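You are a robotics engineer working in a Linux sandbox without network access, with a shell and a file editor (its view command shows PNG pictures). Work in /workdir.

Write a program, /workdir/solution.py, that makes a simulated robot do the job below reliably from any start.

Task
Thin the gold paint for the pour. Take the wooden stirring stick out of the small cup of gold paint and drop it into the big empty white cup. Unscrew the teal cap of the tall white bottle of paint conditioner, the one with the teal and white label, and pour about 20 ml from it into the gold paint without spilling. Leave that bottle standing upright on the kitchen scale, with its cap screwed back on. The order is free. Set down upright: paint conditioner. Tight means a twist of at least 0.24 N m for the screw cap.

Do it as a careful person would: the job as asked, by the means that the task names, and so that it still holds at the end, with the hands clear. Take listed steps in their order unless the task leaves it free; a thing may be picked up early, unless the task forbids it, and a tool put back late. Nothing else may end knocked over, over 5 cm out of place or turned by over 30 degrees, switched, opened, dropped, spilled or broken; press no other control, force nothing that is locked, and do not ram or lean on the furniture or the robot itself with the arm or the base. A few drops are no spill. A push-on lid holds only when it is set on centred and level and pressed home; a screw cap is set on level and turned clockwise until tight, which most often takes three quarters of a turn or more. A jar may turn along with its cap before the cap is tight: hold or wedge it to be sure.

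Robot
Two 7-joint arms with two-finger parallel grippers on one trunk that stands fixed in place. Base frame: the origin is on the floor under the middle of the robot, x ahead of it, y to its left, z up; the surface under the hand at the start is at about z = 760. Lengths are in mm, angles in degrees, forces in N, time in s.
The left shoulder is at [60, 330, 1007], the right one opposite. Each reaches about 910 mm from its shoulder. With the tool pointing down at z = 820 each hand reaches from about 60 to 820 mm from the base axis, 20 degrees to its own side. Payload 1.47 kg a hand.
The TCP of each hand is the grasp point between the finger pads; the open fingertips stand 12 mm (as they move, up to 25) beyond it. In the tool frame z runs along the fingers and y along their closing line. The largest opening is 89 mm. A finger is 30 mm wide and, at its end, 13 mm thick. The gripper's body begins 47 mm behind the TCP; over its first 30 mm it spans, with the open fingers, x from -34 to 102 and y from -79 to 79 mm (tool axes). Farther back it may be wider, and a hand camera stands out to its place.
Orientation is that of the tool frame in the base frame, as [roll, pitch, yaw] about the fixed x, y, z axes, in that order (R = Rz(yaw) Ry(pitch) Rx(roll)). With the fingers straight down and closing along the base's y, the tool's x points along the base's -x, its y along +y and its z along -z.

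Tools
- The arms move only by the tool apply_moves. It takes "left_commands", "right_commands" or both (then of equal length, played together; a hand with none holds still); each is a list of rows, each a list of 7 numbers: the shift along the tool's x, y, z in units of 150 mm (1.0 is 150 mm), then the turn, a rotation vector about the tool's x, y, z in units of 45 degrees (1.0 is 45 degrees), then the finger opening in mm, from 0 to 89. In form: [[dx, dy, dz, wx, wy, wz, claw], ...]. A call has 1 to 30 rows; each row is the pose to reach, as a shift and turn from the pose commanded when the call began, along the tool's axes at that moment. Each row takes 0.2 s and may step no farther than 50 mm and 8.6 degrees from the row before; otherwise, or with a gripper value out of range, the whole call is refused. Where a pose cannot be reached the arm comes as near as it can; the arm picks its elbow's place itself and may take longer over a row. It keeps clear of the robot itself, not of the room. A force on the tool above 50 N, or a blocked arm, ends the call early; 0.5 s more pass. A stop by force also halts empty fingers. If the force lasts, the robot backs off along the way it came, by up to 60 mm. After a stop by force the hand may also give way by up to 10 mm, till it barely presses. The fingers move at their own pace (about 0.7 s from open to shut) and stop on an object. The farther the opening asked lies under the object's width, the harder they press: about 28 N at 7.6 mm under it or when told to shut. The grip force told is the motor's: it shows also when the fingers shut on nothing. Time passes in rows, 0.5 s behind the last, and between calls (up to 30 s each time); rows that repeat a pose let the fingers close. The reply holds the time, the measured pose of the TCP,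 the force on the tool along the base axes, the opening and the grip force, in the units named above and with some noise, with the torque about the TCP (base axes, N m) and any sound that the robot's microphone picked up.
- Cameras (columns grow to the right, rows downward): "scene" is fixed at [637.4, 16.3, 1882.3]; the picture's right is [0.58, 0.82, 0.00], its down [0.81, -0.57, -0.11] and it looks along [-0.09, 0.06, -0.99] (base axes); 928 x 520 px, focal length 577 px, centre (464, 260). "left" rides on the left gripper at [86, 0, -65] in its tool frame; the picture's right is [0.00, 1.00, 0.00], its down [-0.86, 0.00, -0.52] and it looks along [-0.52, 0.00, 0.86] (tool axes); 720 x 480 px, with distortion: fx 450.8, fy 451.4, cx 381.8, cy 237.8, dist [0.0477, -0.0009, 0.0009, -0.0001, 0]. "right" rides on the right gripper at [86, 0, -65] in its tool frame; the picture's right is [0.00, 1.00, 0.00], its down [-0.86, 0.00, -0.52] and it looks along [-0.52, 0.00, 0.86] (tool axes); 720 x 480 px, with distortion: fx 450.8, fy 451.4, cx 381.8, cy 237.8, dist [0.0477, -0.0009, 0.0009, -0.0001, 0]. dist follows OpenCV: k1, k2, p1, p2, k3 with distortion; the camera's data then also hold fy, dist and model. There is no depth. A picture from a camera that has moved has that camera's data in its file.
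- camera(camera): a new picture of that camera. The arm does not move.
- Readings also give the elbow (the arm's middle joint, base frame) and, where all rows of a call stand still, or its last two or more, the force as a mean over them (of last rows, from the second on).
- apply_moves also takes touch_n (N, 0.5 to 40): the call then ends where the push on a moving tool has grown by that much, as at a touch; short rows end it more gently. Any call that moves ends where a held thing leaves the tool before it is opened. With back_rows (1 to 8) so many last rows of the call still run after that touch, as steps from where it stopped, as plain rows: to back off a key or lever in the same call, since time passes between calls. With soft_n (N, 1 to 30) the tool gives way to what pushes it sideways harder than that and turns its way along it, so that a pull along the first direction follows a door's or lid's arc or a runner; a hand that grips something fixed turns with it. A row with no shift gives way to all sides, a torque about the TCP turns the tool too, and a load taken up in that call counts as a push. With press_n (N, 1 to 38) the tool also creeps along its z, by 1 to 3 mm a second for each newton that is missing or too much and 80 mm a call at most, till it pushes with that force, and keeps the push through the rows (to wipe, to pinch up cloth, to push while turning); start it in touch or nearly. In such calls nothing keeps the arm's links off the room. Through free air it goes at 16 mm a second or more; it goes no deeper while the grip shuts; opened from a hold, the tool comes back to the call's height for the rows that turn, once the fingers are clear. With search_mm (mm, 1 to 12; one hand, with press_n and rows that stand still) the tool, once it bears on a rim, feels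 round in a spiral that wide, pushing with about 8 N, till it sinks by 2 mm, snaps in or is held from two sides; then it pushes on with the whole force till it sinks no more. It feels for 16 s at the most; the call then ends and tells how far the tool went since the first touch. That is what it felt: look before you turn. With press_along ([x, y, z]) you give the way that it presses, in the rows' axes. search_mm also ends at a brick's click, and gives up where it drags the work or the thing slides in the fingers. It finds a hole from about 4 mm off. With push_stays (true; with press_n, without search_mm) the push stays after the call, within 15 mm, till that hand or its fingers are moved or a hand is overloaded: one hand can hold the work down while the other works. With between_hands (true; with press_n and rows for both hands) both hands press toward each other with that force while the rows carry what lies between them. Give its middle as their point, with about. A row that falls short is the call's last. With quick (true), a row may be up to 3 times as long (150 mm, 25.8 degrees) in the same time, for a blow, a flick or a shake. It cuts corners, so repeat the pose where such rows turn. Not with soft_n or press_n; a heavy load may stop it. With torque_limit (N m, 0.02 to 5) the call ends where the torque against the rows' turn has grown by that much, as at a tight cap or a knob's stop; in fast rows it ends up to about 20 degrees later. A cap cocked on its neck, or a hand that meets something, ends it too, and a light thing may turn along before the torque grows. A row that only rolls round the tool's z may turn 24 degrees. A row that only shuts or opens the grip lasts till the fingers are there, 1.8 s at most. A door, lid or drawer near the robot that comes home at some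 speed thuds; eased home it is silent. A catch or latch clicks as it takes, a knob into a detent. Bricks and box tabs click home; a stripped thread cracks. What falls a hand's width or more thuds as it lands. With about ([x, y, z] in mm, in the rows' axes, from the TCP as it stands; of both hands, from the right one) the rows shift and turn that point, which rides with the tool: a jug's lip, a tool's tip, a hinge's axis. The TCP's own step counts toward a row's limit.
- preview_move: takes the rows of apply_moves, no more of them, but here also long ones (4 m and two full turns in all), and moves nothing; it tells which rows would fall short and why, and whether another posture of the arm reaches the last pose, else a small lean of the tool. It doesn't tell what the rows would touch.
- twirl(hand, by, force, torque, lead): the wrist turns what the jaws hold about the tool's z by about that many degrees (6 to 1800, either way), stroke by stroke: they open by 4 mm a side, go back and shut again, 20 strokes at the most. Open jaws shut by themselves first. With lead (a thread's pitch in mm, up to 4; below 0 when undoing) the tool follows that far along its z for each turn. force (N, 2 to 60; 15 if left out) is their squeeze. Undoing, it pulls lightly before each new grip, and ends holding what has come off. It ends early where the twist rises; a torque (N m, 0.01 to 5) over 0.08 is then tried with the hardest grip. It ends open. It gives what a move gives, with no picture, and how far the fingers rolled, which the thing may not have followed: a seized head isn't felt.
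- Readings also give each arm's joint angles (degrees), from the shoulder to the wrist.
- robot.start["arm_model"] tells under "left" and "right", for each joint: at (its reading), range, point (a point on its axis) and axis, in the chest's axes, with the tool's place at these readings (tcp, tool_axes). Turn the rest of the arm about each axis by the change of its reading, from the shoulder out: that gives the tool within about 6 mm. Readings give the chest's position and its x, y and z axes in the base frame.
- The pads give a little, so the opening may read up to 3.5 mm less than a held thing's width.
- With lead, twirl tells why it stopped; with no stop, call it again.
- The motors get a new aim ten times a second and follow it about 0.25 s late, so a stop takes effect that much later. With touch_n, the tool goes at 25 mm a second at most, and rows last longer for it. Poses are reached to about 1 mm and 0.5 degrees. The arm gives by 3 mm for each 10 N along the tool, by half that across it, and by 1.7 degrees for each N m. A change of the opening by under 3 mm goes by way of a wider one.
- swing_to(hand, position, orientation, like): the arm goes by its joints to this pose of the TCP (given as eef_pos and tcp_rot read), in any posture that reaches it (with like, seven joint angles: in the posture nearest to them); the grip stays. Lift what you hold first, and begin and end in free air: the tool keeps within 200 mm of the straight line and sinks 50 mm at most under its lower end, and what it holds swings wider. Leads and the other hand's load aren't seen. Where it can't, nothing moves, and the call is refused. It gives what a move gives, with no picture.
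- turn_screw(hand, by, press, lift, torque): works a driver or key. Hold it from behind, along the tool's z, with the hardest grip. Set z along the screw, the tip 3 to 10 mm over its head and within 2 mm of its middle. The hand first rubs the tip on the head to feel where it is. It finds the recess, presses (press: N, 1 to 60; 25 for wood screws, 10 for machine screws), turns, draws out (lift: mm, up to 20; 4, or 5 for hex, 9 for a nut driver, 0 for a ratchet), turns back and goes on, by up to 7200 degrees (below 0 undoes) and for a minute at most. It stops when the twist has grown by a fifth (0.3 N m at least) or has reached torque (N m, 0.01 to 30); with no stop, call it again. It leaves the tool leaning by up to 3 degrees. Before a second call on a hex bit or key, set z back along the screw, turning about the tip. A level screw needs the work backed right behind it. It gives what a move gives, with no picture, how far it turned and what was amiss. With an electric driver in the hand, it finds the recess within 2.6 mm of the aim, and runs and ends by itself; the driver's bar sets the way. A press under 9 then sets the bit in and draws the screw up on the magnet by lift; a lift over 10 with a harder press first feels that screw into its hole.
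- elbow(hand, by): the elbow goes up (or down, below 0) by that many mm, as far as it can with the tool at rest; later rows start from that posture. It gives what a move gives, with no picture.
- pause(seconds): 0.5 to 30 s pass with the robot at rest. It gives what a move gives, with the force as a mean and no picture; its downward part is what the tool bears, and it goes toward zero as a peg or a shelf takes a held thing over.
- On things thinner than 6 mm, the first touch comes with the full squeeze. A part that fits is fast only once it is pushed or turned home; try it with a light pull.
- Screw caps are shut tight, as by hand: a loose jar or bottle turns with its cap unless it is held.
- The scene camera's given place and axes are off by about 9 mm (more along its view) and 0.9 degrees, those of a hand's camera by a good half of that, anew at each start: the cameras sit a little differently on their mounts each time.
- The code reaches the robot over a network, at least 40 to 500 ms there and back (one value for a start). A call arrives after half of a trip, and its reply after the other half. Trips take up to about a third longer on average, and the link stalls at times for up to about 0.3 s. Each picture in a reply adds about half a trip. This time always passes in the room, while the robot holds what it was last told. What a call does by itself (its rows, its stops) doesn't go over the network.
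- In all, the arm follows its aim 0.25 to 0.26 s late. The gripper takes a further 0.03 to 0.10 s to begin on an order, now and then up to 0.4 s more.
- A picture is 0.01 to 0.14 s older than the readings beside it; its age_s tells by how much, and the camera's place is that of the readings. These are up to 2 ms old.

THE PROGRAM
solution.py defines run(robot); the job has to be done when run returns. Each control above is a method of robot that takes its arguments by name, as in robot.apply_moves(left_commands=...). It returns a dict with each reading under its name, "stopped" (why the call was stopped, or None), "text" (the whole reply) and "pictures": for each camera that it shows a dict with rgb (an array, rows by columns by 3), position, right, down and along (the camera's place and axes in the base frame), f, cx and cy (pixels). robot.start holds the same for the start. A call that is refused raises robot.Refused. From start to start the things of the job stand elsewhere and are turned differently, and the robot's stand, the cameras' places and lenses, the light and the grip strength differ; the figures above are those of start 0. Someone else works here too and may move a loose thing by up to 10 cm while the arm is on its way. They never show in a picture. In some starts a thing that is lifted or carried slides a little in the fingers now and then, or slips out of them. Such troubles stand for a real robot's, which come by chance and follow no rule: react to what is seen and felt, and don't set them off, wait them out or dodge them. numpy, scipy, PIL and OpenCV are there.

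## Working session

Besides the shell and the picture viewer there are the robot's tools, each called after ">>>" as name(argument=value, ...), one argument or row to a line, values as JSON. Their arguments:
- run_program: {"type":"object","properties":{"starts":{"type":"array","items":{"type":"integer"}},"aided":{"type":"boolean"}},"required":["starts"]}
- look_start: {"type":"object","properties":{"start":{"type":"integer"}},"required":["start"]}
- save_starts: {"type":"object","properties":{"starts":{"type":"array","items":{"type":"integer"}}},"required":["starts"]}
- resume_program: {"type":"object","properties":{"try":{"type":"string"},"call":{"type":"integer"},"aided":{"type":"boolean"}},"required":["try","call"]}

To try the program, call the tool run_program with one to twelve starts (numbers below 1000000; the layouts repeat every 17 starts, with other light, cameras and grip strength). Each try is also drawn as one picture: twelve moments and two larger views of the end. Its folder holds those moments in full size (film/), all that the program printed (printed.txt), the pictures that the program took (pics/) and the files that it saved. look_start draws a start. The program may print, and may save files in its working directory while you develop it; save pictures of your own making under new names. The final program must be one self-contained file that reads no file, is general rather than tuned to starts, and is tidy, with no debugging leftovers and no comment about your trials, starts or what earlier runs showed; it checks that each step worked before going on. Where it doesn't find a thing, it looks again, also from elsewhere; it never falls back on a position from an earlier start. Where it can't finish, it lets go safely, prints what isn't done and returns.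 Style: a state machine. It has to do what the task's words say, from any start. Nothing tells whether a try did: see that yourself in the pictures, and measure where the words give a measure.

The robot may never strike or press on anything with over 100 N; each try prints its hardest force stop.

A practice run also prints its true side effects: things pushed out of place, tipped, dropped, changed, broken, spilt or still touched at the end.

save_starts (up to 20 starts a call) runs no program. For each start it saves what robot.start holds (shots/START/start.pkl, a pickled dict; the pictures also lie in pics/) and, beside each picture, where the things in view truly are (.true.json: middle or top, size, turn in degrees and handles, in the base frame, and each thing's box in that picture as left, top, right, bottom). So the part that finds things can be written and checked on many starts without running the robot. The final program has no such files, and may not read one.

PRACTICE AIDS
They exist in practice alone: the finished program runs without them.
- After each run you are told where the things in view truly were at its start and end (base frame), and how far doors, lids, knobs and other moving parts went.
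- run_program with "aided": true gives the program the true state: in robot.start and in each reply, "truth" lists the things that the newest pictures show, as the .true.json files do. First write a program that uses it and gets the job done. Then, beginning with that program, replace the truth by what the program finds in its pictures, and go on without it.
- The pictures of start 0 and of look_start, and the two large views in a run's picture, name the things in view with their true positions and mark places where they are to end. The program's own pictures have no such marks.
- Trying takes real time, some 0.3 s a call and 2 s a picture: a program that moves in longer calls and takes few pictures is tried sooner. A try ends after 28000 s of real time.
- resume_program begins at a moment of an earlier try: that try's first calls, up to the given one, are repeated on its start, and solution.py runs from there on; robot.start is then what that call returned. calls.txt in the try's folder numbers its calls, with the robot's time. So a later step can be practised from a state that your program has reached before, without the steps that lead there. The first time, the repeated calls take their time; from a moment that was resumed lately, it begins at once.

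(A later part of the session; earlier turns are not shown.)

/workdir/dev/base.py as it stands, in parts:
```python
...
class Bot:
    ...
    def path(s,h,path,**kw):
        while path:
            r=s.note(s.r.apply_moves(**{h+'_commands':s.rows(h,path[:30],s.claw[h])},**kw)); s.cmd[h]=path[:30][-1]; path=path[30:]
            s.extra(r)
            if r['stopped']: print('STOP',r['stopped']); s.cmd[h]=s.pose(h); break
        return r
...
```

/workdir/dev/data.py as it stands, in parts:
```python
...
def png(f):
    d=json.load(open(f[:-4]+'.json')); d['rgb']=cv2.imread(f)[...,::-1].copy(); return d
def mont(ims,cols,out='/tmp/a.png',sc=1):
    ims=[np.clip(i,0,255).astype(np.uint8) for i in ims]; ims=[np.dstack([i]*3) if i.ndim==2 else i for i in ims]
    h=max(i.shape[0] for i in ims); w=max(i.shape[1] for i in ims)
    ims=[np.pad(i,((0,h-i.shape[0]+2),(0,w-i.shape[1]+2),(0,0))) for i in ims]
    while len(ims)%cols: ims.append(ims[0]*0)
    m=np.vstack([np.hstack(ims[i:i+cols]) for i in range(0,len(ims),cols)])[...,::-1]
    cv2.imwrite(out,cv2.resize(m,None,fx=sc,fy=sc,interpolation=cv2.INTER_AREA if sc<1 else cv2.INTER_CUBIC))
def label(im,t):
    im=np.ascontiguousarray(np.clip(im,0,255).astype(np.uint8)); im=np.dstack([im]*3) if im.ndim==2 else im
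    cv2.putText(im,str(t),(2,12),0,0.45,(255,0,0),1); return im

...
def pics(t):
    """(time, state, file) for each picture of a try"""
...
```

```bash
cd /workdir/dev; cat src/b_vision.py
```

```text
# ---------------------------------------------------------------- pictures

class View:
    """One white-balanced picture with the geometry of the camera that took it."""

    def __init__(self, picture, mount=np.zeros(6)):
        rgb = np.asarray(picture["rgb"], np.float32)
        pixels = rgb[::4, ::4].reshape(-1, 3)
        pale = pixels[(pixels.min(1) > 0.7 * pixels.max(1)) & (pixels.sum(1) >= np.median(pixels.sum(1)))]
        white = np.median(pale, axis=0) if len(pale) else np.full(3, 190.0)
        self.rgb = rgb * (190 / np.maximum(white, 1)).astype(np.float32)
        self.grey = self.rgb.mean(2)
        self.focal = np.array([picture["f"], picture.get("fy", picture["f"])], float)
        self.centre = np.array([picture["cx"], picture["cy"]], float)
        self.dist = np.array(picture.get("dist", np.zeros(5)), float)
        self.given = (np.array(picture["position"], float),
                      np.column_stack([picture["right"], picture["down"], picture["along"]]))
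        self.remount(mount)

    def remount(self, mount):
        """Correct the camera's given pose by a shift and a turn in its own axes."""
        origin, axes = self.given
        self.origin = origin + axes @ mount[:3]
        self.axes = axes @ Rotation.from_rotvec(mount[3:], degrees=True).as_matrix()

    def project(self, points):
        local = (np.asarray(points, float) - self.origin) @ self.axes
        depth = np.maximum(local[..., 2], 1.0)
        x, y = np.clip(local[..., 0] / depth, -3, 3), np.clip(local[..., 1] / depth, -3, 3)
        k1, k2, p1, p2, k3 = self.dist
        r2 = x * x + y * y
        gain = 1 + r2 * (k1 + r2 * (k2 + r2 * k3))
        bent = np.stack([x * gain + 2 * p1 * x * y + p2 * (r2 + 2 * x * x),
                         y * gain + p1 * (r2 + 2 * y * y) + 2 * p2 * x * y], -1)
        return bent * self.focal + self.centre

    def rays(self, pixels):
        flat = (np.asarray(pixels, float).reshape(-1, 1, 2) - self.centre) / self.focal
        flat = cv2.undistortPoints(flat, np.eye(3), self.dist).reshape(-1, 2)
        rays = np.column_stack([flat, np.ones(len(flat))]) @ self.axes.T
        return rays.reshape(np.shape(pixels)[:-1] + (3,))

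    def on_level(self, pixels, z):
        rays = self.rays(pixels)
        return self.origin + rays * ((z - self.origin[2]) / rays[..., 2:])

    def pixel_size(self, point):
        return float(np.linalg.norm(point - self.origin) / self.focal[0])

    def sample(self, points, image=None):
        """The picture's values at a grid of points in space; zero outside the picture."""
        at = self.project(points).astype(np.float32)
        return cv2.remap(self.grey if image is None else image, at[..., 0], at[..., 1], cv2.INTER_LINEAR)


def level_grid(near, reach, z, step):
    """Points on a level plane, x along the rows: round a point, or else over the whole table."""
    middle, half = (TABLE_MIDDLE, TABLE_HALF) if near is None else (near, (reach, reach))
    x, y = np.meshgrid(middle[0] + np.arange(-half[0], half[0] + step, step),
                       middle[1] + np.arange(-half[1], half[1] + step, step), indexing="ij")
    return np.stack([x, y, np.full_like(x, z)], -1)


def shifted(plan, offset):
    """A plan's values at an offset, in cells, from each of its cells."""
    return cv2.warpAffine(plan, np.float32([[1, 0, -offset[1]], [0, 1, -offset[0]]]), plan.shape[::-1])


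def within(point, near, reach):
    if near is None:
        return bool(np.all(np.abs(point[:2] - TABLE_MIDDLE) < TABLE_HALF))
    return apart(point, near) < reach


def mount_error(views):
    """How a hand camera really sits, from the marks on the table in several of its views."""
    sift = cv2.SIFT_create(2500, contrastThreshold=0.012)
    marks = []
    for view in views:
        view.remount(np.zeros(6))
        points, looks = sift.detectAndCompute(np.clip(view.grey, 0, 255).astype(np.uint8), None)
        if len(points) > 20:
            marks.append((view, np.array([point.pt for point in points]), looks))
    pairs = []
    for k, (one, spots, looks) in enumerate(marks):
        for other, other_spots, other_looks in marks[:k]:
            same = np.array([(a.queryIdx, a.trainIdx) for a, b in cv2.BFMatcher().knnMatch(looks, other_looks, k=2)
                             if a.distance < 0.8 * b.distance], int).reshape(-1, 2)
            if len(same):
                a, b = spots[same[:, 0]], other_spots[same[:, 1]]
                close = np.linalg.norm(one.on_level(a, TABLE) - other.on_level(b, TABLE), axis=1) < 40
                if close.any():
                    pairs.append((one, a[close], other, b[close]))
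    if len(pairs) < 3:
        return None

    def misses(mount):
        for view in views:
            view.remount(mount)
        gaps = [(one.on_level(a, TABLE) - other.on_level(b, TABLE))[:, :2].ravel() for one, a, other, b in pairs]
        return np.concatenate(gaps + [mount / [10, 10, 10, 1, 1, 1]])

    mount = np.zeros(6)
    for scale in (4.0, 1.5, 0.6):
        mount = least_squares(misses, mount, loss="cauchy", f_scale=scale, x_scale=[1, 1, 1, 0.1, 0.1, 0.1]).x
    agreeing = np.linalg.norm(misses(mount).reshape(-1, 2), axis=1) < 1.2
    return mount if agreeing.sum() > 80 else None


# ---------------------------------------------------------------- finding things

OUTLINE = circle(36)[:, :2].T


def teal(view, glare=False):
    """Teal pixels; with glare, also the paler ones that a shiny cap shows from close by."""
    red, green, blue = cv2.split(cv2.GaussianBlur(view.rgb, (0, 0), 1.5 if glare else 0.7))
    strong = (red < (0.87 if glare else 0.74) * green) & (green - red > 8)
    if glare:
        strong |= (green - red > 7) & (blue - red > 11) & (green < 120)
    return strong & (green < 160) & (blue > 0.88 * green) & (blue < 1.35 * green)


def gold(view):
    red, green, blue = cv2.split(cv2.GaussianBlur(view.rgb, (0, 0), 0.7))
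    return (blue < 0.62 * red) & (red - blue > 22) & (green > 0.62 * red) & (green < 0.97 * red)


def blobs(mask, least):
    """Each patch of a mask as (middle, how far it reaches in each outline direction, area)."""
    for contour in cv2.findContours(mask.astype(np.uint8), cv2.RETR_EXTERNAL, cv2.CHAIN_APPROX_SIMPLE)[0]:
        area = cv2.contourArea(contour)
        if area >= least:
            points = contour[:, 0].astype(float)
            yield (points.min(0) + points.max(0)) / 2, (points @ OUTLINE).max(0) + 0.4, area


def fit_outline(patches, shape, guess, prior=lambda numbers: []):
    """Fit the convex outline of shape(numbers) to (view, extent) patches: the numbers, the miss in pixels."""
    def misses(numbers):
        points, blur = shape(numbers[:-1]), numbers[-1]
        gaps = [(view.project(points) @ OUTLINE).max(0) - extent - blur for view, extent in patches]
        return np.concatenate(gaps + [prior(numbers), [blur - 0.5]])

    numbers = np.append(guess, 0.5)
    for loss in ("soft_l1", "cauchy"):
        numbers = least_squares(misses, numbers, loss=loss, max_nfev=40).x
    return numbers[:-1], float(np.percentile(np.abs(misses(numbers)), 75) + 0.25 * abs(numbers[-1] - 0.5))


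def find_round(view, mask, shape, z, near, reach, slack):
    """The place at height z where a shape best fills a patch of the mask, or None."""
    best, best_miss = None, slack
    radius = np.ptp(shape[:, 0]) / 2
    for middle, extent, area in blobs(mask, 25):
        guess = view.on_level(middle, z + shape[:, 2].mean())
        size = radius / view.pixel_size(guess)
        if not within(guess, near, reach) or not 0.45 < area / (np.pi * size ** 2) < 3:
            continue
        place, miss = fit_outline([(view, extent)], lambda xy: shape + at_height(xy, z), guess[:2])
        if miss / (size + 8) < best_miss:
            best, best_miss = at_height(place, z), miss / (size + 8)
    find_round.miss = best_miss  #DBG
    return best


def cap_shape(axes=np.eye(3)):
    """The cap's two edges, about the middle of its top."""
    edge = circle(48, axes) * CAP_RADIUS
    return np.vstack([edge, edge - axes[:, 2] * CAP_HEIGHT])


def find_cap(view, near=None, reach=150, top=TABLE + CAP_TOP):
    for glare in (False, True):
        place = find_round(view, teal(view, glare), cap_shape(), top, near, reach, 0.06)
        if place is not None:
            return place
    return None


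def fit_cap(view, near):
    """The middle of the top of a cap that is seen from close by, with its height taken from its size."""
    patches = list(blobs(teal(view, glare=True), 300))
    if not patches:
        return None
    middle, extent, _ = min(patches, key=lambda patch: np.linalg.norm(patch[0] - view.project(near)))
    return fit_outline([(view, extent)], lambda place: cap_shape() + place, view.on_level(middle, near[2]))[0]


def shows_hollow(view, top):
    """Whether a cap lies upside down: its middle is then much darker than its edge."""
    edge, middle = (np.median(view.sample(top + circle(40)[None] * radius)) for radius in (CAP_RADIUS - 1.5, 11))
    shows_hollow.d = middle / edge  #DBG
    return middle < 0.62 * edge


def find_gold_cup(view, near=None, reach=150):
    """The middle of the rim of the small cup that is gold inside."""
    mask = cv2.morphologyEx(gold(view).astype(np.uint8), cv2.MORPH_CLOSE, np.ones((3, 3), np.uint8))
    return find_round(view, mask, circle(48) * (GOLD_RADIUS - 1.5), GOLD_RIM, near, reach, 0.09)


def find_big_cup(view, near=None, reach=150):
    """The middle of the big cup's rim: a light ring with a darker inside."""
    step = 2.0
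    grid = level_grid(near, reach + BIG_RADIUS + 10, BIG_RIM, step)
    blur = max(0.5, 1.0 / view.pixel_size(grid.mean((0, 1))))
    plan = view.sample(grid, cv2.GaussianBlur(view.grey, (0, 0), blur))
    margin = int((BIG_RADIUS + 10) / step)
    inner, score = np.s_[margin:-margin, margin:-margin], 0
    for way in circle(40):
        rim, inside, deep, outside = (shifted(plan, way * (BIG_RADIUS + d) / step)[inner] for d in (0, -5.5, -14, 6))
        score = score + (np.tanh((rim - inside) / 6) + 0.5 * np.tanh((rim - deep) / 14)
                         + 0.5 * np.tanh((rim - outside) / 6)) * (deep > 25) / 80
    best = np.unravel_index(np.argmax(score), score.shape)
    find_big_cup.score = score  #DBG
    return grid[inner][best] if score[best] > 0.64 else None


def scale_pattern(x, y):
    """How light the scale is at these places from its display's middle; x leads to the pan."""
    edge = np.hypot(np.maximum(np.abs(x - 86) - 94, 0), np.maximum(np.abs(y) - 69, 0)) - 16
    shade = np.where(edge < 0, 1.0, 0.8 + 0.013 * np.minimum(edge, 12))
    shade[(np.abs(x) < 12) & (np.abs(y) < 30)] = 0.66
    shade[np.hypot(x, y + 55) < 9] = 0.35
    return shade.astype(np.float32)


def likeness(a, b):
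    a, b = a - a.mean(), b - b.mean()
    return float((a * b).sum() / np.sqrt((a * a).sum() * (b * b).sum() + 1e-6))


def on_scale(scale, x, y):
    """Points on the scale's top; a scale is (x and y of its display, azimuth towards its pan)."""
    return (at_height(scale, PAN) + np.multiply.outer(x, heading(scale[2]))
            + np.multiply.outer(y, heading(scale[2] + 90)))


def fit_display(view, scale):
    """Refine a scale's place by its display and button; None if they aren't there."""
    x, y = np.meshgrid(np.arange(-19, 19.1, 0.5), np.arange(-72, 37.1, 0.5), indexing="ij")
    sharp = max(1.0, view.pixel_size(at_height(scale, PAN)))
    inked = (np.abs(x) < 11) & (np.abs(y) < 26) | (np.hypot(x, y + 55) < 6)
    for blur in (3.0, sharp):
        pattern = cv2.GaussianBlur(scale_pattern(x, y), (0, 0), blur / 0.5)

        def unlike(place):
            seen = cv2.GaussianBlur(view.sample(on_scale(place, x, y)), (0, 0), blur / 0.6)
            keep = ~inked if blur < 1.5 else np.ones_like(inked)
            return -likeness(seen[keep], pattern[keep])

        start = scale + np.vstack([np.zeros(3), blur * np.eye(3)])
        fit = minimize(unlike, scale, method="Nelder-Mead", options={"initial_simplex": start, "xatol": 0.05, "fatol": 1})
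        scale = fit.x
    fit_display.score = -fit.fun  #DBG
    return scale if fit.fun < -0.7 else None


def find_scale(view, near=None, reach=150):
    step, half = 2.5, 28
    grid = level_grid(near, reach + half * step, PAN, step)
    plan = view.sample(grid, cv2.GaussianBlur(view.grey, (0, 0), max(0.5, 1.2 / view.pixel_size(grid.mean((0, 1))))))
    plan[::2, ::2] += 4  # blank parts of the plan would match anything
    x, y = np.meshgrid(*[np.arange(-half, half + 1) * step] * 2, indexing="ij")
    matches = []
    for azimuth in range(-180, 180, 10):
        cos, sin = heading(azimuth)[:2]
        pattern = cv2.GaussianBlur(scale_pattern(x * cos + y * sin + 20, y * cos - x * sin - 15), (0, 0), 0.8)
        score = cv2.matchTemplate(plan, pattern, cv2.TM_CCOEFF_NORMED)
        row, column = np.unravel_index(np.argmax(score), score.shape)
        display = on_scale(np.append(grid[row + half, column + half, :2], azimuth), -20, 15)
        matches.append((score[row, column], np.append(display[:2], azimuth)))
    matches.sort(key=lambda match: -match[0])
    find_scale.m = [m[0] for m in matches[:6]]  #DBG
    for _, guess in matches[:3]:
        scale = fit_display(view, guess)
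        if scale is not None:
            return scale
    return None


DIGITS = """
    ...    |     ..    |    ....   |    ...    |       ..  |  ........ |     ...   |  .......  |    ....   |     ..    |
   ++##+.  |   .+##.   |  .+####+. |  .+####+. |     .+#+. | .+######+.|   .+###+  | +########+|  .+####+. |  .+###+.  |
  +##+###. |  .####+   | .+######+ | .#######+ |     +###+ | .###+++++.|  +######+ | +########+| .###++##+.| .###+###. |
 .##+..+#+.| .+#+##+   | +##+..+##.| +##...+##.|    .####. | .##.      | .##+..+#+.|       .##.| +##.  +##.| +##. .+#+.|
 .##.  .##.| .+..##+   | .++   .##.| .+.   .##.|   .+#+##+ | .##.      | +#+.   .. |       +#+ | +##.  .##.|.+#+   .##.|
 +#+.  .##+|    .##+   |       +##.|       +##.|   +#+.##. | .##.....  | +#+. ..   |      .##. | .##.  +##.|.+#+   .##+|
 +#+   .##+|    .##+   |      .##+.|    ..+##+ |  .#+..##. | .#######. |.+#+++#++. |     .##+  | .+#+++##+ |.+#+.  .##+|
 +#+   .+#+|    .##+   |     .+##. |    +###+  | .+#. .##. | .###++###.|.####+###+ |     +##.  |  .#####+. | +##+..+##+|
 +#+   .+#+|    .##+   |    .###.  |    .+###+ | +#+  .##. | .+..  .##+|.###. .+##.|    .##+   | .+#+.++#+.| .+#######+|
.+#+   .##+|    .##+   |   .##+.   |       +##.|.##....##+.|       .+#+|.+#+   .##.|    +##.   | +#+.  .##+|  .++++.##+|
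.+#+.  .##.|    .##+   |  .##+.    |  .    .##+|.#########+|        +#+|.+#+   .##+|    ##+    |.+#+   .+#+|       .##.|
 .##.  .##.|    .+#+   | .##+.     |.+#+   .##+|.++++++###+| .++   .##+| +#+.  .##.|   .##+    |.+#+   .##+| ...   +##.|
 .+#+..+#+ |  ...##+...| +##+......| +##+..+##.|      .##+ | +##+..+##.| .##+..+##.|   +##.    | +##. .+##.| .##+..##+ |
  .#####+. | .+#######+|.+########+| .+######+ |      .+#. | .+######+ |  +######. |   +##.    | .+##++##+.| .+#####+. |
   .++++.  | .++++++++.| +++++++++.|  .+++++.  |       ++. |  ..++++.  |   .++++.  |   .++     |  .+++++.  |  .+++++.  |
"""


def read_display(view, scale):
    """The grams that the scale shows, if it plainly shows three digits."""
    x, y = np.meshgrid(np.arange(12, -12, -0.25), np.arange(30, -30, -0.25), indexing="ij")
    face = view.sample(on_scale(scale, x, y))
    rows = [row.split("|") for row in DIGITS.strip("\n").split("\n")]
    glyphs = [cv2.resize(np.float32([[-" .+#".index(mark) for mark in row[digit]] for row in rows]), None, fx=4, fy=4)
              for digit in range(10)]
    grams = 0
    for left in (11, 55, 100):
        cell = face[3:75, left:left + 55]
        scores = [cv2.matchTemplate(cell, glyph, cv2.TM_CCOEFF_NORMED).max() for glyph in glyphs]
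        read_display.d = getattr(read_display, "d", [])[-2:] + [np.sort(scores)[-2:].round(2).tolist()]  #DBG
        if max(scores) < 0.85:
            return None
        grams = 10 * grams + int(np.argmax(scores))
    return grams


def find_cap_from_below(view, near):
    """The foot of the capped bottle, roughly, from its cap as seen from below its shoulder."""
    places = []
    for middle, extent, area in blobs(teal(view, glare=True), 120):
        if unit(view.rays(middle))[2] > 0.3:
            front = view.on_level(middle, near[2] + CAP_TOP - 11)
            place = at_height(front + 13 * heading(bearing(front - view.origin)), near[2])
            if apart(place, near) < 150 and 15 < (extent[0] + extent[18]) * view.pixel_size(front) < 42:
                places.append((area, place))
    return max(places, key=lambda place: place[0])[1] if places else None


def find_bottle_sides(view, guess, reach):
    """The foot of the bottle's axis, from its two upright edges, about within reach of a guess."""
    distance, ahead = apart(guess, view.origin), bearing(guess - view.origin)
    azimuths = ahead + np.arange(-40, 40, 0.05)
    ring = np.column_stack([np.cos(np.radians(azimuths)), np.sin(np.radians(azimuths)), 0 * azimuths])
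    heights = np.linspace(view.origin[2] + 0.1 * distance, guess[2] + 135, 60)
    wall = at_height(view.origin, 0) + ring * distance + heights[:, None, None] * UP
    colours = cv2.GaussianBlur(view.sample(wall, view.rgb), (0, 0), sigmaX=2, sigmaY=1)
    change = np.roll(colours, -2, 1) - np.roll(colours, 2, 1)
    edges = np.log1p(np.linalg.norm(change, axis=2) / 2).mean(0)

    def outermost(at, outwards):
        return np.interp(at, azimuths, edges) - 0.7 * np.interp(at + 0.45 * outwards, azimuths, edges)

    way, far = np.meshgrid(ahead + np.arange(-reach, reach, 0.1) / 4, distance + np.arange(-reach, reach, 0.25))
    half = np.degrees(np.arcsin(np.minimum(BOTTLE_RADIUS / far, 1)))
    one, other = outermost(way - half, -1), outermost(way + half, 1)
    best = np.unravel_index(np.argmax(one + other - ((far - distance) / reach) ** 2), way.shape)
    find_bottle_sides.d = edges, guess, one[best], other[best]  #DBG
    if min(one[best], other[best]) < 0.4:
        return None
    return at_height(view.origin + far[best] * heading(way[best]), guess[2])


def wood(view, around):
    """Bare wood: warmer than the white things round a point, paler than the paint."""
    white = np.median(view.sample(level_grid(around, 70, around[2], 4), view.rgb).reshape(-1, 3), axis=0)
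    red, green, blue = cv2.split(cv2.GaussianBlur(view.rgb / np.maximum(white, 1), (0, 0), 0.8))
    mask = (blue < 0.89 * red) & (blue > 0.63 * red) & (green < red) & (green > 0.85 * red) & (red > 0.45)
    size = int(np.clip(3.0 / view.pixel_size(around), 2, 9))
    return cv2.morphologyEx(mask.astype(np.uint8), cv2.MORPH_OPEN,
                            cv2.getStructuringElement(cv2.MORPH_ELLIPSE, (size | 1, size | 1)))


def stick_shape(numbers):
    """The bare part of the stick: its top, the azimuth that it leans to, its slope and its length."""
    along, across = heading(numbers[3], -numbers[4]), heading(numbers[3] + 90)
    plate = [(0, 0), (0.5, 2), (0.5, -2), (2, 4), (2, -4), (5, 5), (5, -5), (numbers[5], 5), (numbers[5], -5)]
    face = np.array([numbers[:3] - along * down + across * side for down, side in plate])
    return np.vstack([face + np.cross(along, across), face - np.cross(along, across)])


def find_stick(views, cup):
    """The top of the stick that leans in the gold cup, and the direction up along it; or None."""
    patches, leans = [], []
    for view in views:
        near = [(area, extent, view.on_level(middle, cup[2] + 20)) for middle, extent, area in blobs(wood(view, cup), 120)]
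        near = [patch for patch in near if apart(patch[2], cup) < 60]
        if not near:
            return None
        _, extent, middle = max(near, key=lambda patch: patch[0])
        patches.append((view, extent))
        leans.append(middle - cup)
    lean = bearing(np.mean(leans, axis=0))

    def rests_on_rim(numbers):
        along = heading(numbers[3], -numbers[4])
        contact = numbers[:3] - along * (numbers[2] - cup[2]) / along[2]
        return [apart(contact, cup) - (GOLD_RADIUS - 2), (numbers[4] - 56) / 4]

    guess = np.append(cup + 48 * heading(lean) + 41 * UP, [lean, 56, 55])
    numbers, miss = fit_outline(patches, stick_shape, guess, rests_on_rim)
    find_stick.d = numbers, miss  #DBG
    return (numbers[:3], heading(numbers[3], -numbers[4])) if miss < 3 else None


def find_lying_stick(view, near=None, reach=60, before=None):
    """A warm bar that wasn't in the view before: its middle and the way to its bare end; or None."""
    step = 2.0
    grid = level_grid(near, reach + STICK_LENGTH / 2, PAN, step)

    def warmth(seen):
        red, _, blue = cv2.split(cv2.GaussianBlur(seen.rgb, (0, 0), max(0.5, 1.2 / seen.pixel_size(grid.mean((0, 1))))))
        return seen.sample(grid, np.clip((red - blue) / (red + 20), 0, 1))

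    plan = warmth(view) - (0 if before is None else warmth(before))
    best, best_score = None, 0.55
    find_lying_stick.s = 0  #DBG
    for azimuth in range(0, 180, 4):
        along, across = heading(azimuth) / step, heading(azimuth + 90) / step
        ridge = np.tanh((plan - np.maximum(shifted(plan, 10 * across), shifted(plan, -10 * across))) / 0.06)
        score = sum(shifted(ridge, far * along) for far in np.linspace(-52, 52, 14)) / 14
        cell = np.unravel_index(np.argmax(score), score.shape)
        find_lying_stick.s = max(find_lying_stick.s, score[cell])  #DBG
        if score[cell] > best_score:
            painted = sum(np.sign(far) * shifted(plan, far * along)[cell] for far in (-45, -35, -25, 25, 35, 45))
            best, best_score = (grid[cell], heading(azimuth + 180 * (painted > 0))), score[cell]
    return best


def gold_wall_radius(z):
    return GOLD_RADIUS - 0.5 - 0.13 * (GOLD_RIM - z)


def gold_volume(low, high):
    """The ml between two levels in the gold cup."""
    return np.pi * gold_wall_radius((low + high) / 2) ** 2 * (high - low) / 1000


def paint_level(view, cup):
    """The height at which the gold cup's dark far wall ends and the lighter paint begins."""
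    heights = np.arange(GOLD_RIM - 3, CANVAS + 18, -0.25)
    ways = np.array([heading(bearing(cup - view.origin) + side) for side in np.arange(-70, 70.1)])
    wall = at_height(cup, 0) + ways * gold_wall_radius(heights)[:, None, None] + heights[:, None, None] * UP
    light = np.log(cv2.GaussianBlur(view.sample(wall, view.rgb)[..., :2].sum(2), (0, 0), 2) + 10)
    rise = np.clip(light[10:] - light[:-10], -0.1, 0.3)
    rise = cv2.GaussianBlur(rise.mean(1), (0, 0), 2).ravel()
    paint_level.d = heights[5:-5], rise  #DBG
    return float(heights[5 + np.argmax(rise)])


def find_mouth(view, near, axis, spans, least=0.7):
    """The middle of the bottle's open mouth, a dark hole in a light lip, within near +- each of the spans."""
    ring = circle(40, frame(axis, np.cross(axis, view.origin - near)))
    image = cv2.GaussianBlur(view.grey, (0, 0), 0.7)
    for share in (1.0, 0.12, 0.03):
        steps = np.meshgrid(*[np.linspace(-1, 1, count) for count in (31, 31, 7)[:len(spans)]])
        places = near + np.stack(steps, -1).reshape(-1, len(spans)) @ (np.array(spans) * share)
        lip, hole, deep = (view.sample(places[:, None] + ring * (MOUTH_RADIUS + d), image) for d in (0.6, -1.0, -3.0))
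        score = (np.tanh((lip - hole) / 25) + np.tanh((lip - deep) / 40)).mean(1) / 2
        near = places[np.argmax(score)]
    find_mouth.s = score.max()  #DBG
    return near if score.max() > least else None


def find_held_cap(view, position, axes):
    """The cap between the fingers: the middle of its top and its axis, in the tool's axes; or None."""
    def cap_axes(numbers):
        return Rotation.from_rotvec([0, numbers[3], 0], degrees=True).as_matrix() @ frame(-UP, np.array([1.0, 0, 0]))

    def shape(numbers):
        return position + (numbers[:3] + cap_shape(cap_axes(numbers))) @ axes.T

    patches = [patch for patch in blobs(teal(view, glare=True), 4000) if np.linalg.norm(patch[0] - view.project(position)) < 110]
    if not patches:
        return None
    extent = max(patches, key=lambda patch: patch[2])[1]
    numbers, miss = fit_outline([(view, extent)], shape, np.array([0, 0, -3.0, 0]), lambda numbers: [numbers[3] / 4])
    find_held_cap.d = numbers, miss  #DBG
    return (numbers[:3], cap_axes(numbers)[:, 2]) if miss < 5 else None


def holds_stick(view, rim):
    """Whether wood or paint shows inside the big cup."""
    inside = view.sample(rim + circle(240) * np.linspace(1, BIG_RADIUS - 5, 40)[:, None, None], view.rgb)
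    red, blue = inside[..., 0], inside[..., 2]
    warm = (blue < 0.84 * red) & (red - blue > 12)
    holds_stick.d = warm.mean()  #DBG
    return warm.mean() > 0.003
```

```bash
cd /workdir/runs; for s in 326 327 335; do echo == $s; cat 027_start$s/printed.txt | cut -c1-200; grep -v '^ ' 027_start$s/log.txt | cut -c1-160 | tail -30; done; cat ../dev/data.py
```

```text
== 326
STALE gold paint 31 61
take_stick: the gold paint isn't where it was seen
take_stick: the gold paint isn't where it was seen
STALE big cup 123 92
STALE bottle 124 94
STALE scale 153 73
set_on_scale: the scale isn't to be seen
set_on_scale: the scale isn't to be seen
set_on_scale: the scale isn't to be seen
set_on_scale: the scale isn't to be seen
set_on_scale: the scale isn't to be seen
Giving up at the step 'set_on_scale'.
Not done: 20 ml poured, cap screwed on, bottle on the scale.
== calibrate 0.0
mount right [3.046, 3.029, -12.265, 0.814, 0.081, -0.134]
mount left [-0.038, -1.247, -4.916, -0.112, 0.09, -0.45]
== take_stick 30.9
STALE gold paint 30.56328860746859 60.818792462145254
== take_stick 39.6
== take_stick 50.3
gold [773.2  31.7 858. ] level 831.625 stick (array([ 733.7,    4.3,  899.5, -144.9,   56.5,   48.3]), 0.5208109951884677)
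== drop_stick 86.3
STALE big cup 123.4232582495237 92.3602928368534
big cup [ 501.1 -422.9  878. ]
== take_bottle 107.3
STALE bottle 124.06680415929166 94.41767792782963
bottle [412.  171.3 760. ] [  0.3  23.5 214.2]
bottle [412.  171.7 760. ] [ 1.2  2.2 71.5]
== set_on_scale 152.2
STALE scale 152.70349011935565 73.21818061339758
== set_on_scale 206.7
== set_on_scale 255.1
== set_on_scale 303.8
== set_on_scale 354.2
== 327
STALE gold paint 78 71
take_stick: the gold paint isn't where it was seen
STALE big cup 127 73
STALE bottle 241 93
STALE scale 188 66
set_on_scale: the scale isn't to be seen
set_on_scale: the scale isn't to be seen
set_on_scale: the scale isn't to be seen
set_on_scale: the scale isn't to be seen
set_on_scale: the scale isn't to be seen
Giving up at the step 'set_on_scale'.
Not done: 20 ml poured, cap screwed on, bottle on the scale.
== calibrate 0.0
mount right [1.011, 0.441, -2.726, 0.4, 0.373, -0.402]
mount left [4.63, 2.296, -9.713, 0.302, 0.042, 0.012]
== take_stick 28.6
STALE gold paint 78.26744031772076 71.2969656446672
== take_stick 37.4
gold [826.1  32.4 858. ] level 831.75 stick (array([ 786.2,    4.9,  900. , -144.9,   56.2,   46.6]), 0.548073845964126)
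== drop_stick 66.4
STALE big cup 127.31886007783626 72.53880448427729
big cup [ 558.  -330.3  878. ]
== take_bottle 91.1
STALE bottle 241.48256477421262 92.79589655610538
bottle [374.5 261.8 760. ] [ 0.5 62.2 67.1]
bottle [374.5 261.8 760. ] [  0.1   0.3 129.2]
bottle [374.5 262.9 760. ] [ 1.2  0.6 68.7]
== set_on_scale 139.1
STALE scale 187.82269343122397 65.79120263641683
== set_on_scale 193.8
== set_on_scale 243.2
== set_on_scale 289.7
== set_on_scale 334.6
== 335
STALE gold paint 135 79
take_stick: the gold paint isn't where it was seen
STALE big cup 310 72
STALE bottle 80 70
STALE scale 146 95
set_on_scale: the scale isn't to be seen
grams [624, 624]
STALE gold2 164 76
after V 19.3
grams [603, 603]
STALE cap 65 84
take_cap: the right arm fell short of a pose
take_cap: the cap isn't where it was
recover_cap: the right arm fell short of a pose
recover_cap: the right arm fell short of a pose
recover_cap: the right arm fell short of a pose
recover_cap: the right arm fell short of a pose
recover_cap: the right arm fell short of a pose
Giving up at the step 'recover_cap'.
let_go: the right arm fell short of a pose
Not done: cap screwed on.
sip t 324.9 tilt 80.81 is 80.80 V 2.9 [-97.5   4.5  -2.6] 0.9
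sip t 327.6 tilt 81.11 is 81.00 V 2.5 [-97.5   4.5  -2.6] 0.91
sip t 329.6 tilt 81.41 is 81.40 V 2.9 [-97.5   4.5  -2.6] 0.88
sip t 332.4 tilt 81.66 is 81.60 V 2.9 [-97.5   4.5  -2.6] 0.89
sip t 334.5 tilt 81.96 is 81.90 V 2.5 [-97.5   4.5  -2.6] 0.86
sip t 336.5 tilt 82.26 is 82.30 V 3.3 [-97.5   4.5  -2.6] 0.87
sip t 338.5 tilt 82.47 is 82.60 V 5.2 [-97.5   4.5  -2.6] 0.86
sip t 340.5 tilt 82.54 is 82.50 V 6.8 [-97.5   4.5  -2.6] 0.83
sip t 342.7 tilt 82.66 is 82.60 V 8.8 [-97.5   4.5  -2.6] 0.89
sip t 344.8 tilt 82.72 is 82.90 V 10.8 [-97.5   4.5  -2.6] 0.85
sip t 346.7 tilt 82.78 is 82.90 V 13.3 [-97.5   4.5  -2.6] 0.84
sip t 348.8 tilt 82.79 is 82.90 V 15.0 [-97.5   4.5  -2.6] 0.83
sip t 350.8 tilt 82.90 is 83.00 V 17.5 [-97.5   4.5  -2.6] 0.86
sip t 352.8 tilt 82.90 is 82.80 V 18.4 [-97.5   4.5  -2.6] 0.86
sip t 354.8 tilt 83.10 is 83.00 V 21.0 [-97.5   4.5  -2.6] 0.84
== stand_up 354.8
after V 19.3
== set_on_scale 364.4
set down [539.1 -31.  906. ] 84.5
== weigh 389.9
grams [603, 603]
== take_cap 393.3
STALE cap 64.51819717061093 84.49251979750512
== take_cap 398.9
cap None None
== recover_cap 403.9
== recover_cap 406.8
== recover_cap 408.3
== recover_cap 409.8
== recover_cap 411.4
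import pickle,json,glob,numpy as np,cv2,sys,os,time
np.set_printoptions(precision=1,suppress=True,linewidth=200)
STARTS=sorted(int(os.path.basename(p)) for p in glob.glob('/workdir/shots/*'))
def shot(k):
    s=pickle.load(open(f'/workdir/shots/{k}/start.pkl','rb')); T={}
    for c in('scene','left','right'):
        d=json.load(open(f'/workdir/shots/{k}/pics/000_{c}.true.json'))
        for x in (d['things'] if isinstance(d,dict) else d): T[x['name']]=np.array(x.get('centre',x.get('top')))
    T['screw cap']=T['paint conditioner bottle']+[0,0,104]
    return s,T
def pk(f): return pickle.load(open(f,'rb'))
MOUNTS=pk('/workdir/dev/mounts.pkl')
def png(f):
    d=json.load(open(f[:-4]+'.json')); d['rgb']=cv2.imread(f)[...,::-1].copy(); return d
def mont(ims,cols,out='/tmp/a.png',sc=1):
    ims=[np.clip(i,0,255).astype(np.uint8) for i in ims]; ims=[np.dstack([i]*3) if i.ndim==2 else i for i in ims]
    h=max(i.shape[0] for i in ims); w=max(i.shape[1] for i in ims)
    ims=[np.pad(i,((0,h-i.shape[0]+2),(0,w-i.shape[1]+2),(0,0))) for i in ims]
    while len(ims)%cols: ims.append(ims[0]*0)
    m=np.vstack([np.hstack(ims[i:i+cols]) for i in range(0,len(ims),cols)])[...,::-1]
    cv2.imwrite(out,cv2.resize(m,None,fx=sc,fy=sc,interpolation=cv2.INTER_AREA if sc<1 else cv2.INTER_CUBIC))
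def label(im,t):
    im=np.ascontiguousarray(np.clip(im,0,255).astype(np.uint8)); im=np.dstack([im]*3) if im.ndim==2 else im
    cv2.putText(im,str(t),(2,12),0,0.45,(255,0,0),1); return im

def truth(p,n):
    x=p['truth'][n]; return np.array(x.get('centre',x.get('top')))

import re
def logf(t):
    d=f'/workdir/runs/{t}'
    return d+'/log.txt' if os.path.exists(d+'/log.txt') else d+'/printed.txt'
def pics(t):
    """(time, state, file) for each picture of a try"""
    d=f'/workdir/runs/{t}'
    times=[float(l.split()[1]) for l in open(d+'/calls.txt') if l.split()[3]=='camera']
    fs=[f for f in sorted(glob.glob(d+'/pics/*.png'),key=lambda f:int(os.path.basename(f).split('_')[0])) if not os.path.basename(f).startswith('000')]
    st=[(float(l.split()[2]),l.split()[1]) for l in open(logf(t)) if l.startswith('== ')]
    out=[]
    for tm,f in zip(times,fs):
        s=[n for a,n in st if a<tm-0.45] or ['?']
        out.append((tm,s[-1],f))
    return out
def mounts(t):
    return {l.split()[1]:np.array(json.loads(l[l.index('['):])) for l in open(logf(t)) if l.startswith('mount')}
def pose_at(t,tm,hand):
    from scipy.spatial.transform import Rotation
    best=None
    for l in open(f'/workdir/runs/{t}/moves.txt'):
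        w=l.split()
        if float(w[0])<=tm and w[2]==hand[0]: best=l
    a=re.findall(r'\[[^\]]*\]',best)
    return np.array(json.loads(a[0])),Rotation.from_euler('xyz',json.loads(a[1]),degrees=True).as_matrix()
```

```bash
cd /workdir/dev; cat > t40.py <<'E'
from data import *
t=sys.argv[1]; st=sys.argv[2]; n=int(sys.argv[3])
ims=[label(cv2.resize(png(f)['rgb'],(480,300)),'%.0f %s'%(tm,os.path.basename(f))) for tm,s,f in pics(t) if s==st][:n]
mont(ims,4)
E
python3 t40.py 027_start326 set_on_scale 12; awk '$1>390' ../runs/027_start335/moves.txt | cut -c1-170 | head -24
```

```text
 390.6  1610 l call [539.1, -31.0, 906.0] [157.2, 89.9, 98.4] F[-0.6, 0.3, 0.6] op 88.7 0 q[16, 22, 9, 133, 143, 68, 12]
 391.7  1611 r call [454.2, -107.2, 1033.4] [179.8, 0.0, -75.1] F[0.3, 0.6, -0.4] op 51.8 0 q[15, -5, 14, 111, 1, 74, 103]
 393.3  1614 r call [454.2, -107.2, 1033.4] [179.8, 0.0, -75.1] F[-0.6, -0.6, -0.2] op 51.8 0 q[15, -5, 14, 111, 1, 74, 103]
 394.6  1616 r call [454.2, -107.3, 1033.4] [179.8, 0.0, -75.1] F[0.7, 0.0, -0.5] op 51.8 0 q[15, -5, 14, 111, 1, 74, 103]
 395.6  1617 r call [453.8, -107.6, 1079.3] [179.8, 0.0, -75.1] F[0.4, 0.0, -0.6] op 51.8 0 q[15, -5, 14, 104, 1, 81, 104]
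 398.9  1620 r call [662.6, -112.0, 1080.0] [-180.0, -0.1, 9.1] F[-0.9, 0.8, 0.3] op 51.8 0 q[16, 50, 15, 25, -12, 106, 14]
 399.7  1620 r call [662.4, -112.2, 1080.1] [-180.0, -0.1, 9.0] F[1.0, -0.5, 0.8] op 51.8 0 q[16, 49, 15, 25, -12, 106, 14]
 402.8  1623 r call [685.2, -113.0, 836.8] [-180.0, 0.1, 18.9] F[0.0, -0.9, 0.2] op 51.8 0 q[10, 47, 14, 72, -11, 63, 6]
 403.9  1623 r call [685.1, -112.9, 836.7] [-180.0, 0.1, 18.9] F[-0.4, 0.2, -0.2] op 51.8 0 q[10, 47, 14, 72, -11, 63, 6]
 404.9  1626 r call [685.2, -112.9, 836.6] [-180.0, 0.1, 18.9] F[-0.5, -0.2, 1.0] op 51.8 0 q[10, 47, 14, 72, -11, 63, 6]
 406.8  1627 r call [685.3, -113.3, 1038.9] [-180.0, 0.0, 18.9] F[-0.8, -0.2, -0.6] op 51.8 0 q[17, 56, 12, 21, -11, 104, 2]
 407.5  1628 r call [685.1, -113.6, 1038.6] [-180.0, 0.1, 18.9] F[1.2, 0.2, 0.7] op 51.8 0 q[17, 56, 12, 21, -11, 104, 2]
 408.3  1628 r call [684.2, -113.7, 1041.0] [-180.0, 0.0, 18.9] F[-0.3, 0.2, 0.0] op 51.8 0 q[17, 56, 12, 21, -10, 104, 2]
 409.1  1629 r call [684.1, -113.3, 1042.1] [180.0, -0.1, 18.9] F[-0.7, -0.2, 1.0] op 51.8 0 q[17, 56, 12, 21, -10, 104, 2]
 409.8  1630 r call [682.8, -114.4, 1044.7] [180.0, -0.1, 18.9] F[0.5, -0.8, -0.1] op 51.8 0 q[17, 54, 12, 22, -10, 104, 2]
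 410.6  1631 r call [682.9, -114.3, 1045.0] [180.0, -0.1, 18.9] F[-0.8, 0.2, 0.4] op 51.8 0 q[17, 54, 12, 22, -10, 104, 2]
 411.4  1631 r call [681.7, -113.9, 1046.7] [180.0, 0.0, 18.9] F[-0.3, 0.0, -1.0] op 51.8 0 q[17, 54, 12, 23, -10, 104, 2]
 412.1  1632 r call [681.7, -114.0, 1047.0] [180.0, -0.1, 18.9] F[0.0, 0.0, 0.4] op 51.8 0 q[17, 54, 12, 23, -10, 104, 2]
 412.9  1632 r call [680.8, -114.5, 1049.7] [180.0, -0.1, 18.9] F[0.1, 0.0, 0.2] op 51.8 0 q[17, 54, 12, 21, -10, 104, 2]
 413.6  1633 r call [680.8, -114.3, 1049.5] [180.0, -0.1, 18.9] F[-1.0, -0.8, 0.1] op 51.8 0 q[17, 54, 12, 21, -10, 104, 2]
 414.4  1634 r call [679.5, -114.9, 1051.5] [180.0, -0.1, 18.9] F[0.7, -0.1, 0.2] op 51.8 0 q[17, 54, 12, 22, -10, 104, 2]
 415.2  1634 l call [539.2, -31.0, 906.0] [156.0, 89.9, 97.3] F[0.3, -0.4, -0.7] op 88.7 0 q[16, 22, 9, 133, 143, 68, 12]
 416.7  1636 l call [526.3, -10.1, 905.3] [158.3, 89.8, 99.6] F[0.6, -0.1, -0.6] op 88.7 0 q[15, 20, 9, 137, 141, 70, 12]
 418.1  1637 l call [494.4, 41.3, 905.9] [159.3, 89.8, 100.6] F[0.6, -0.2, 1.0] op 88.7 0 q[10, 14, 6, 147, 136, 75, 12]
```

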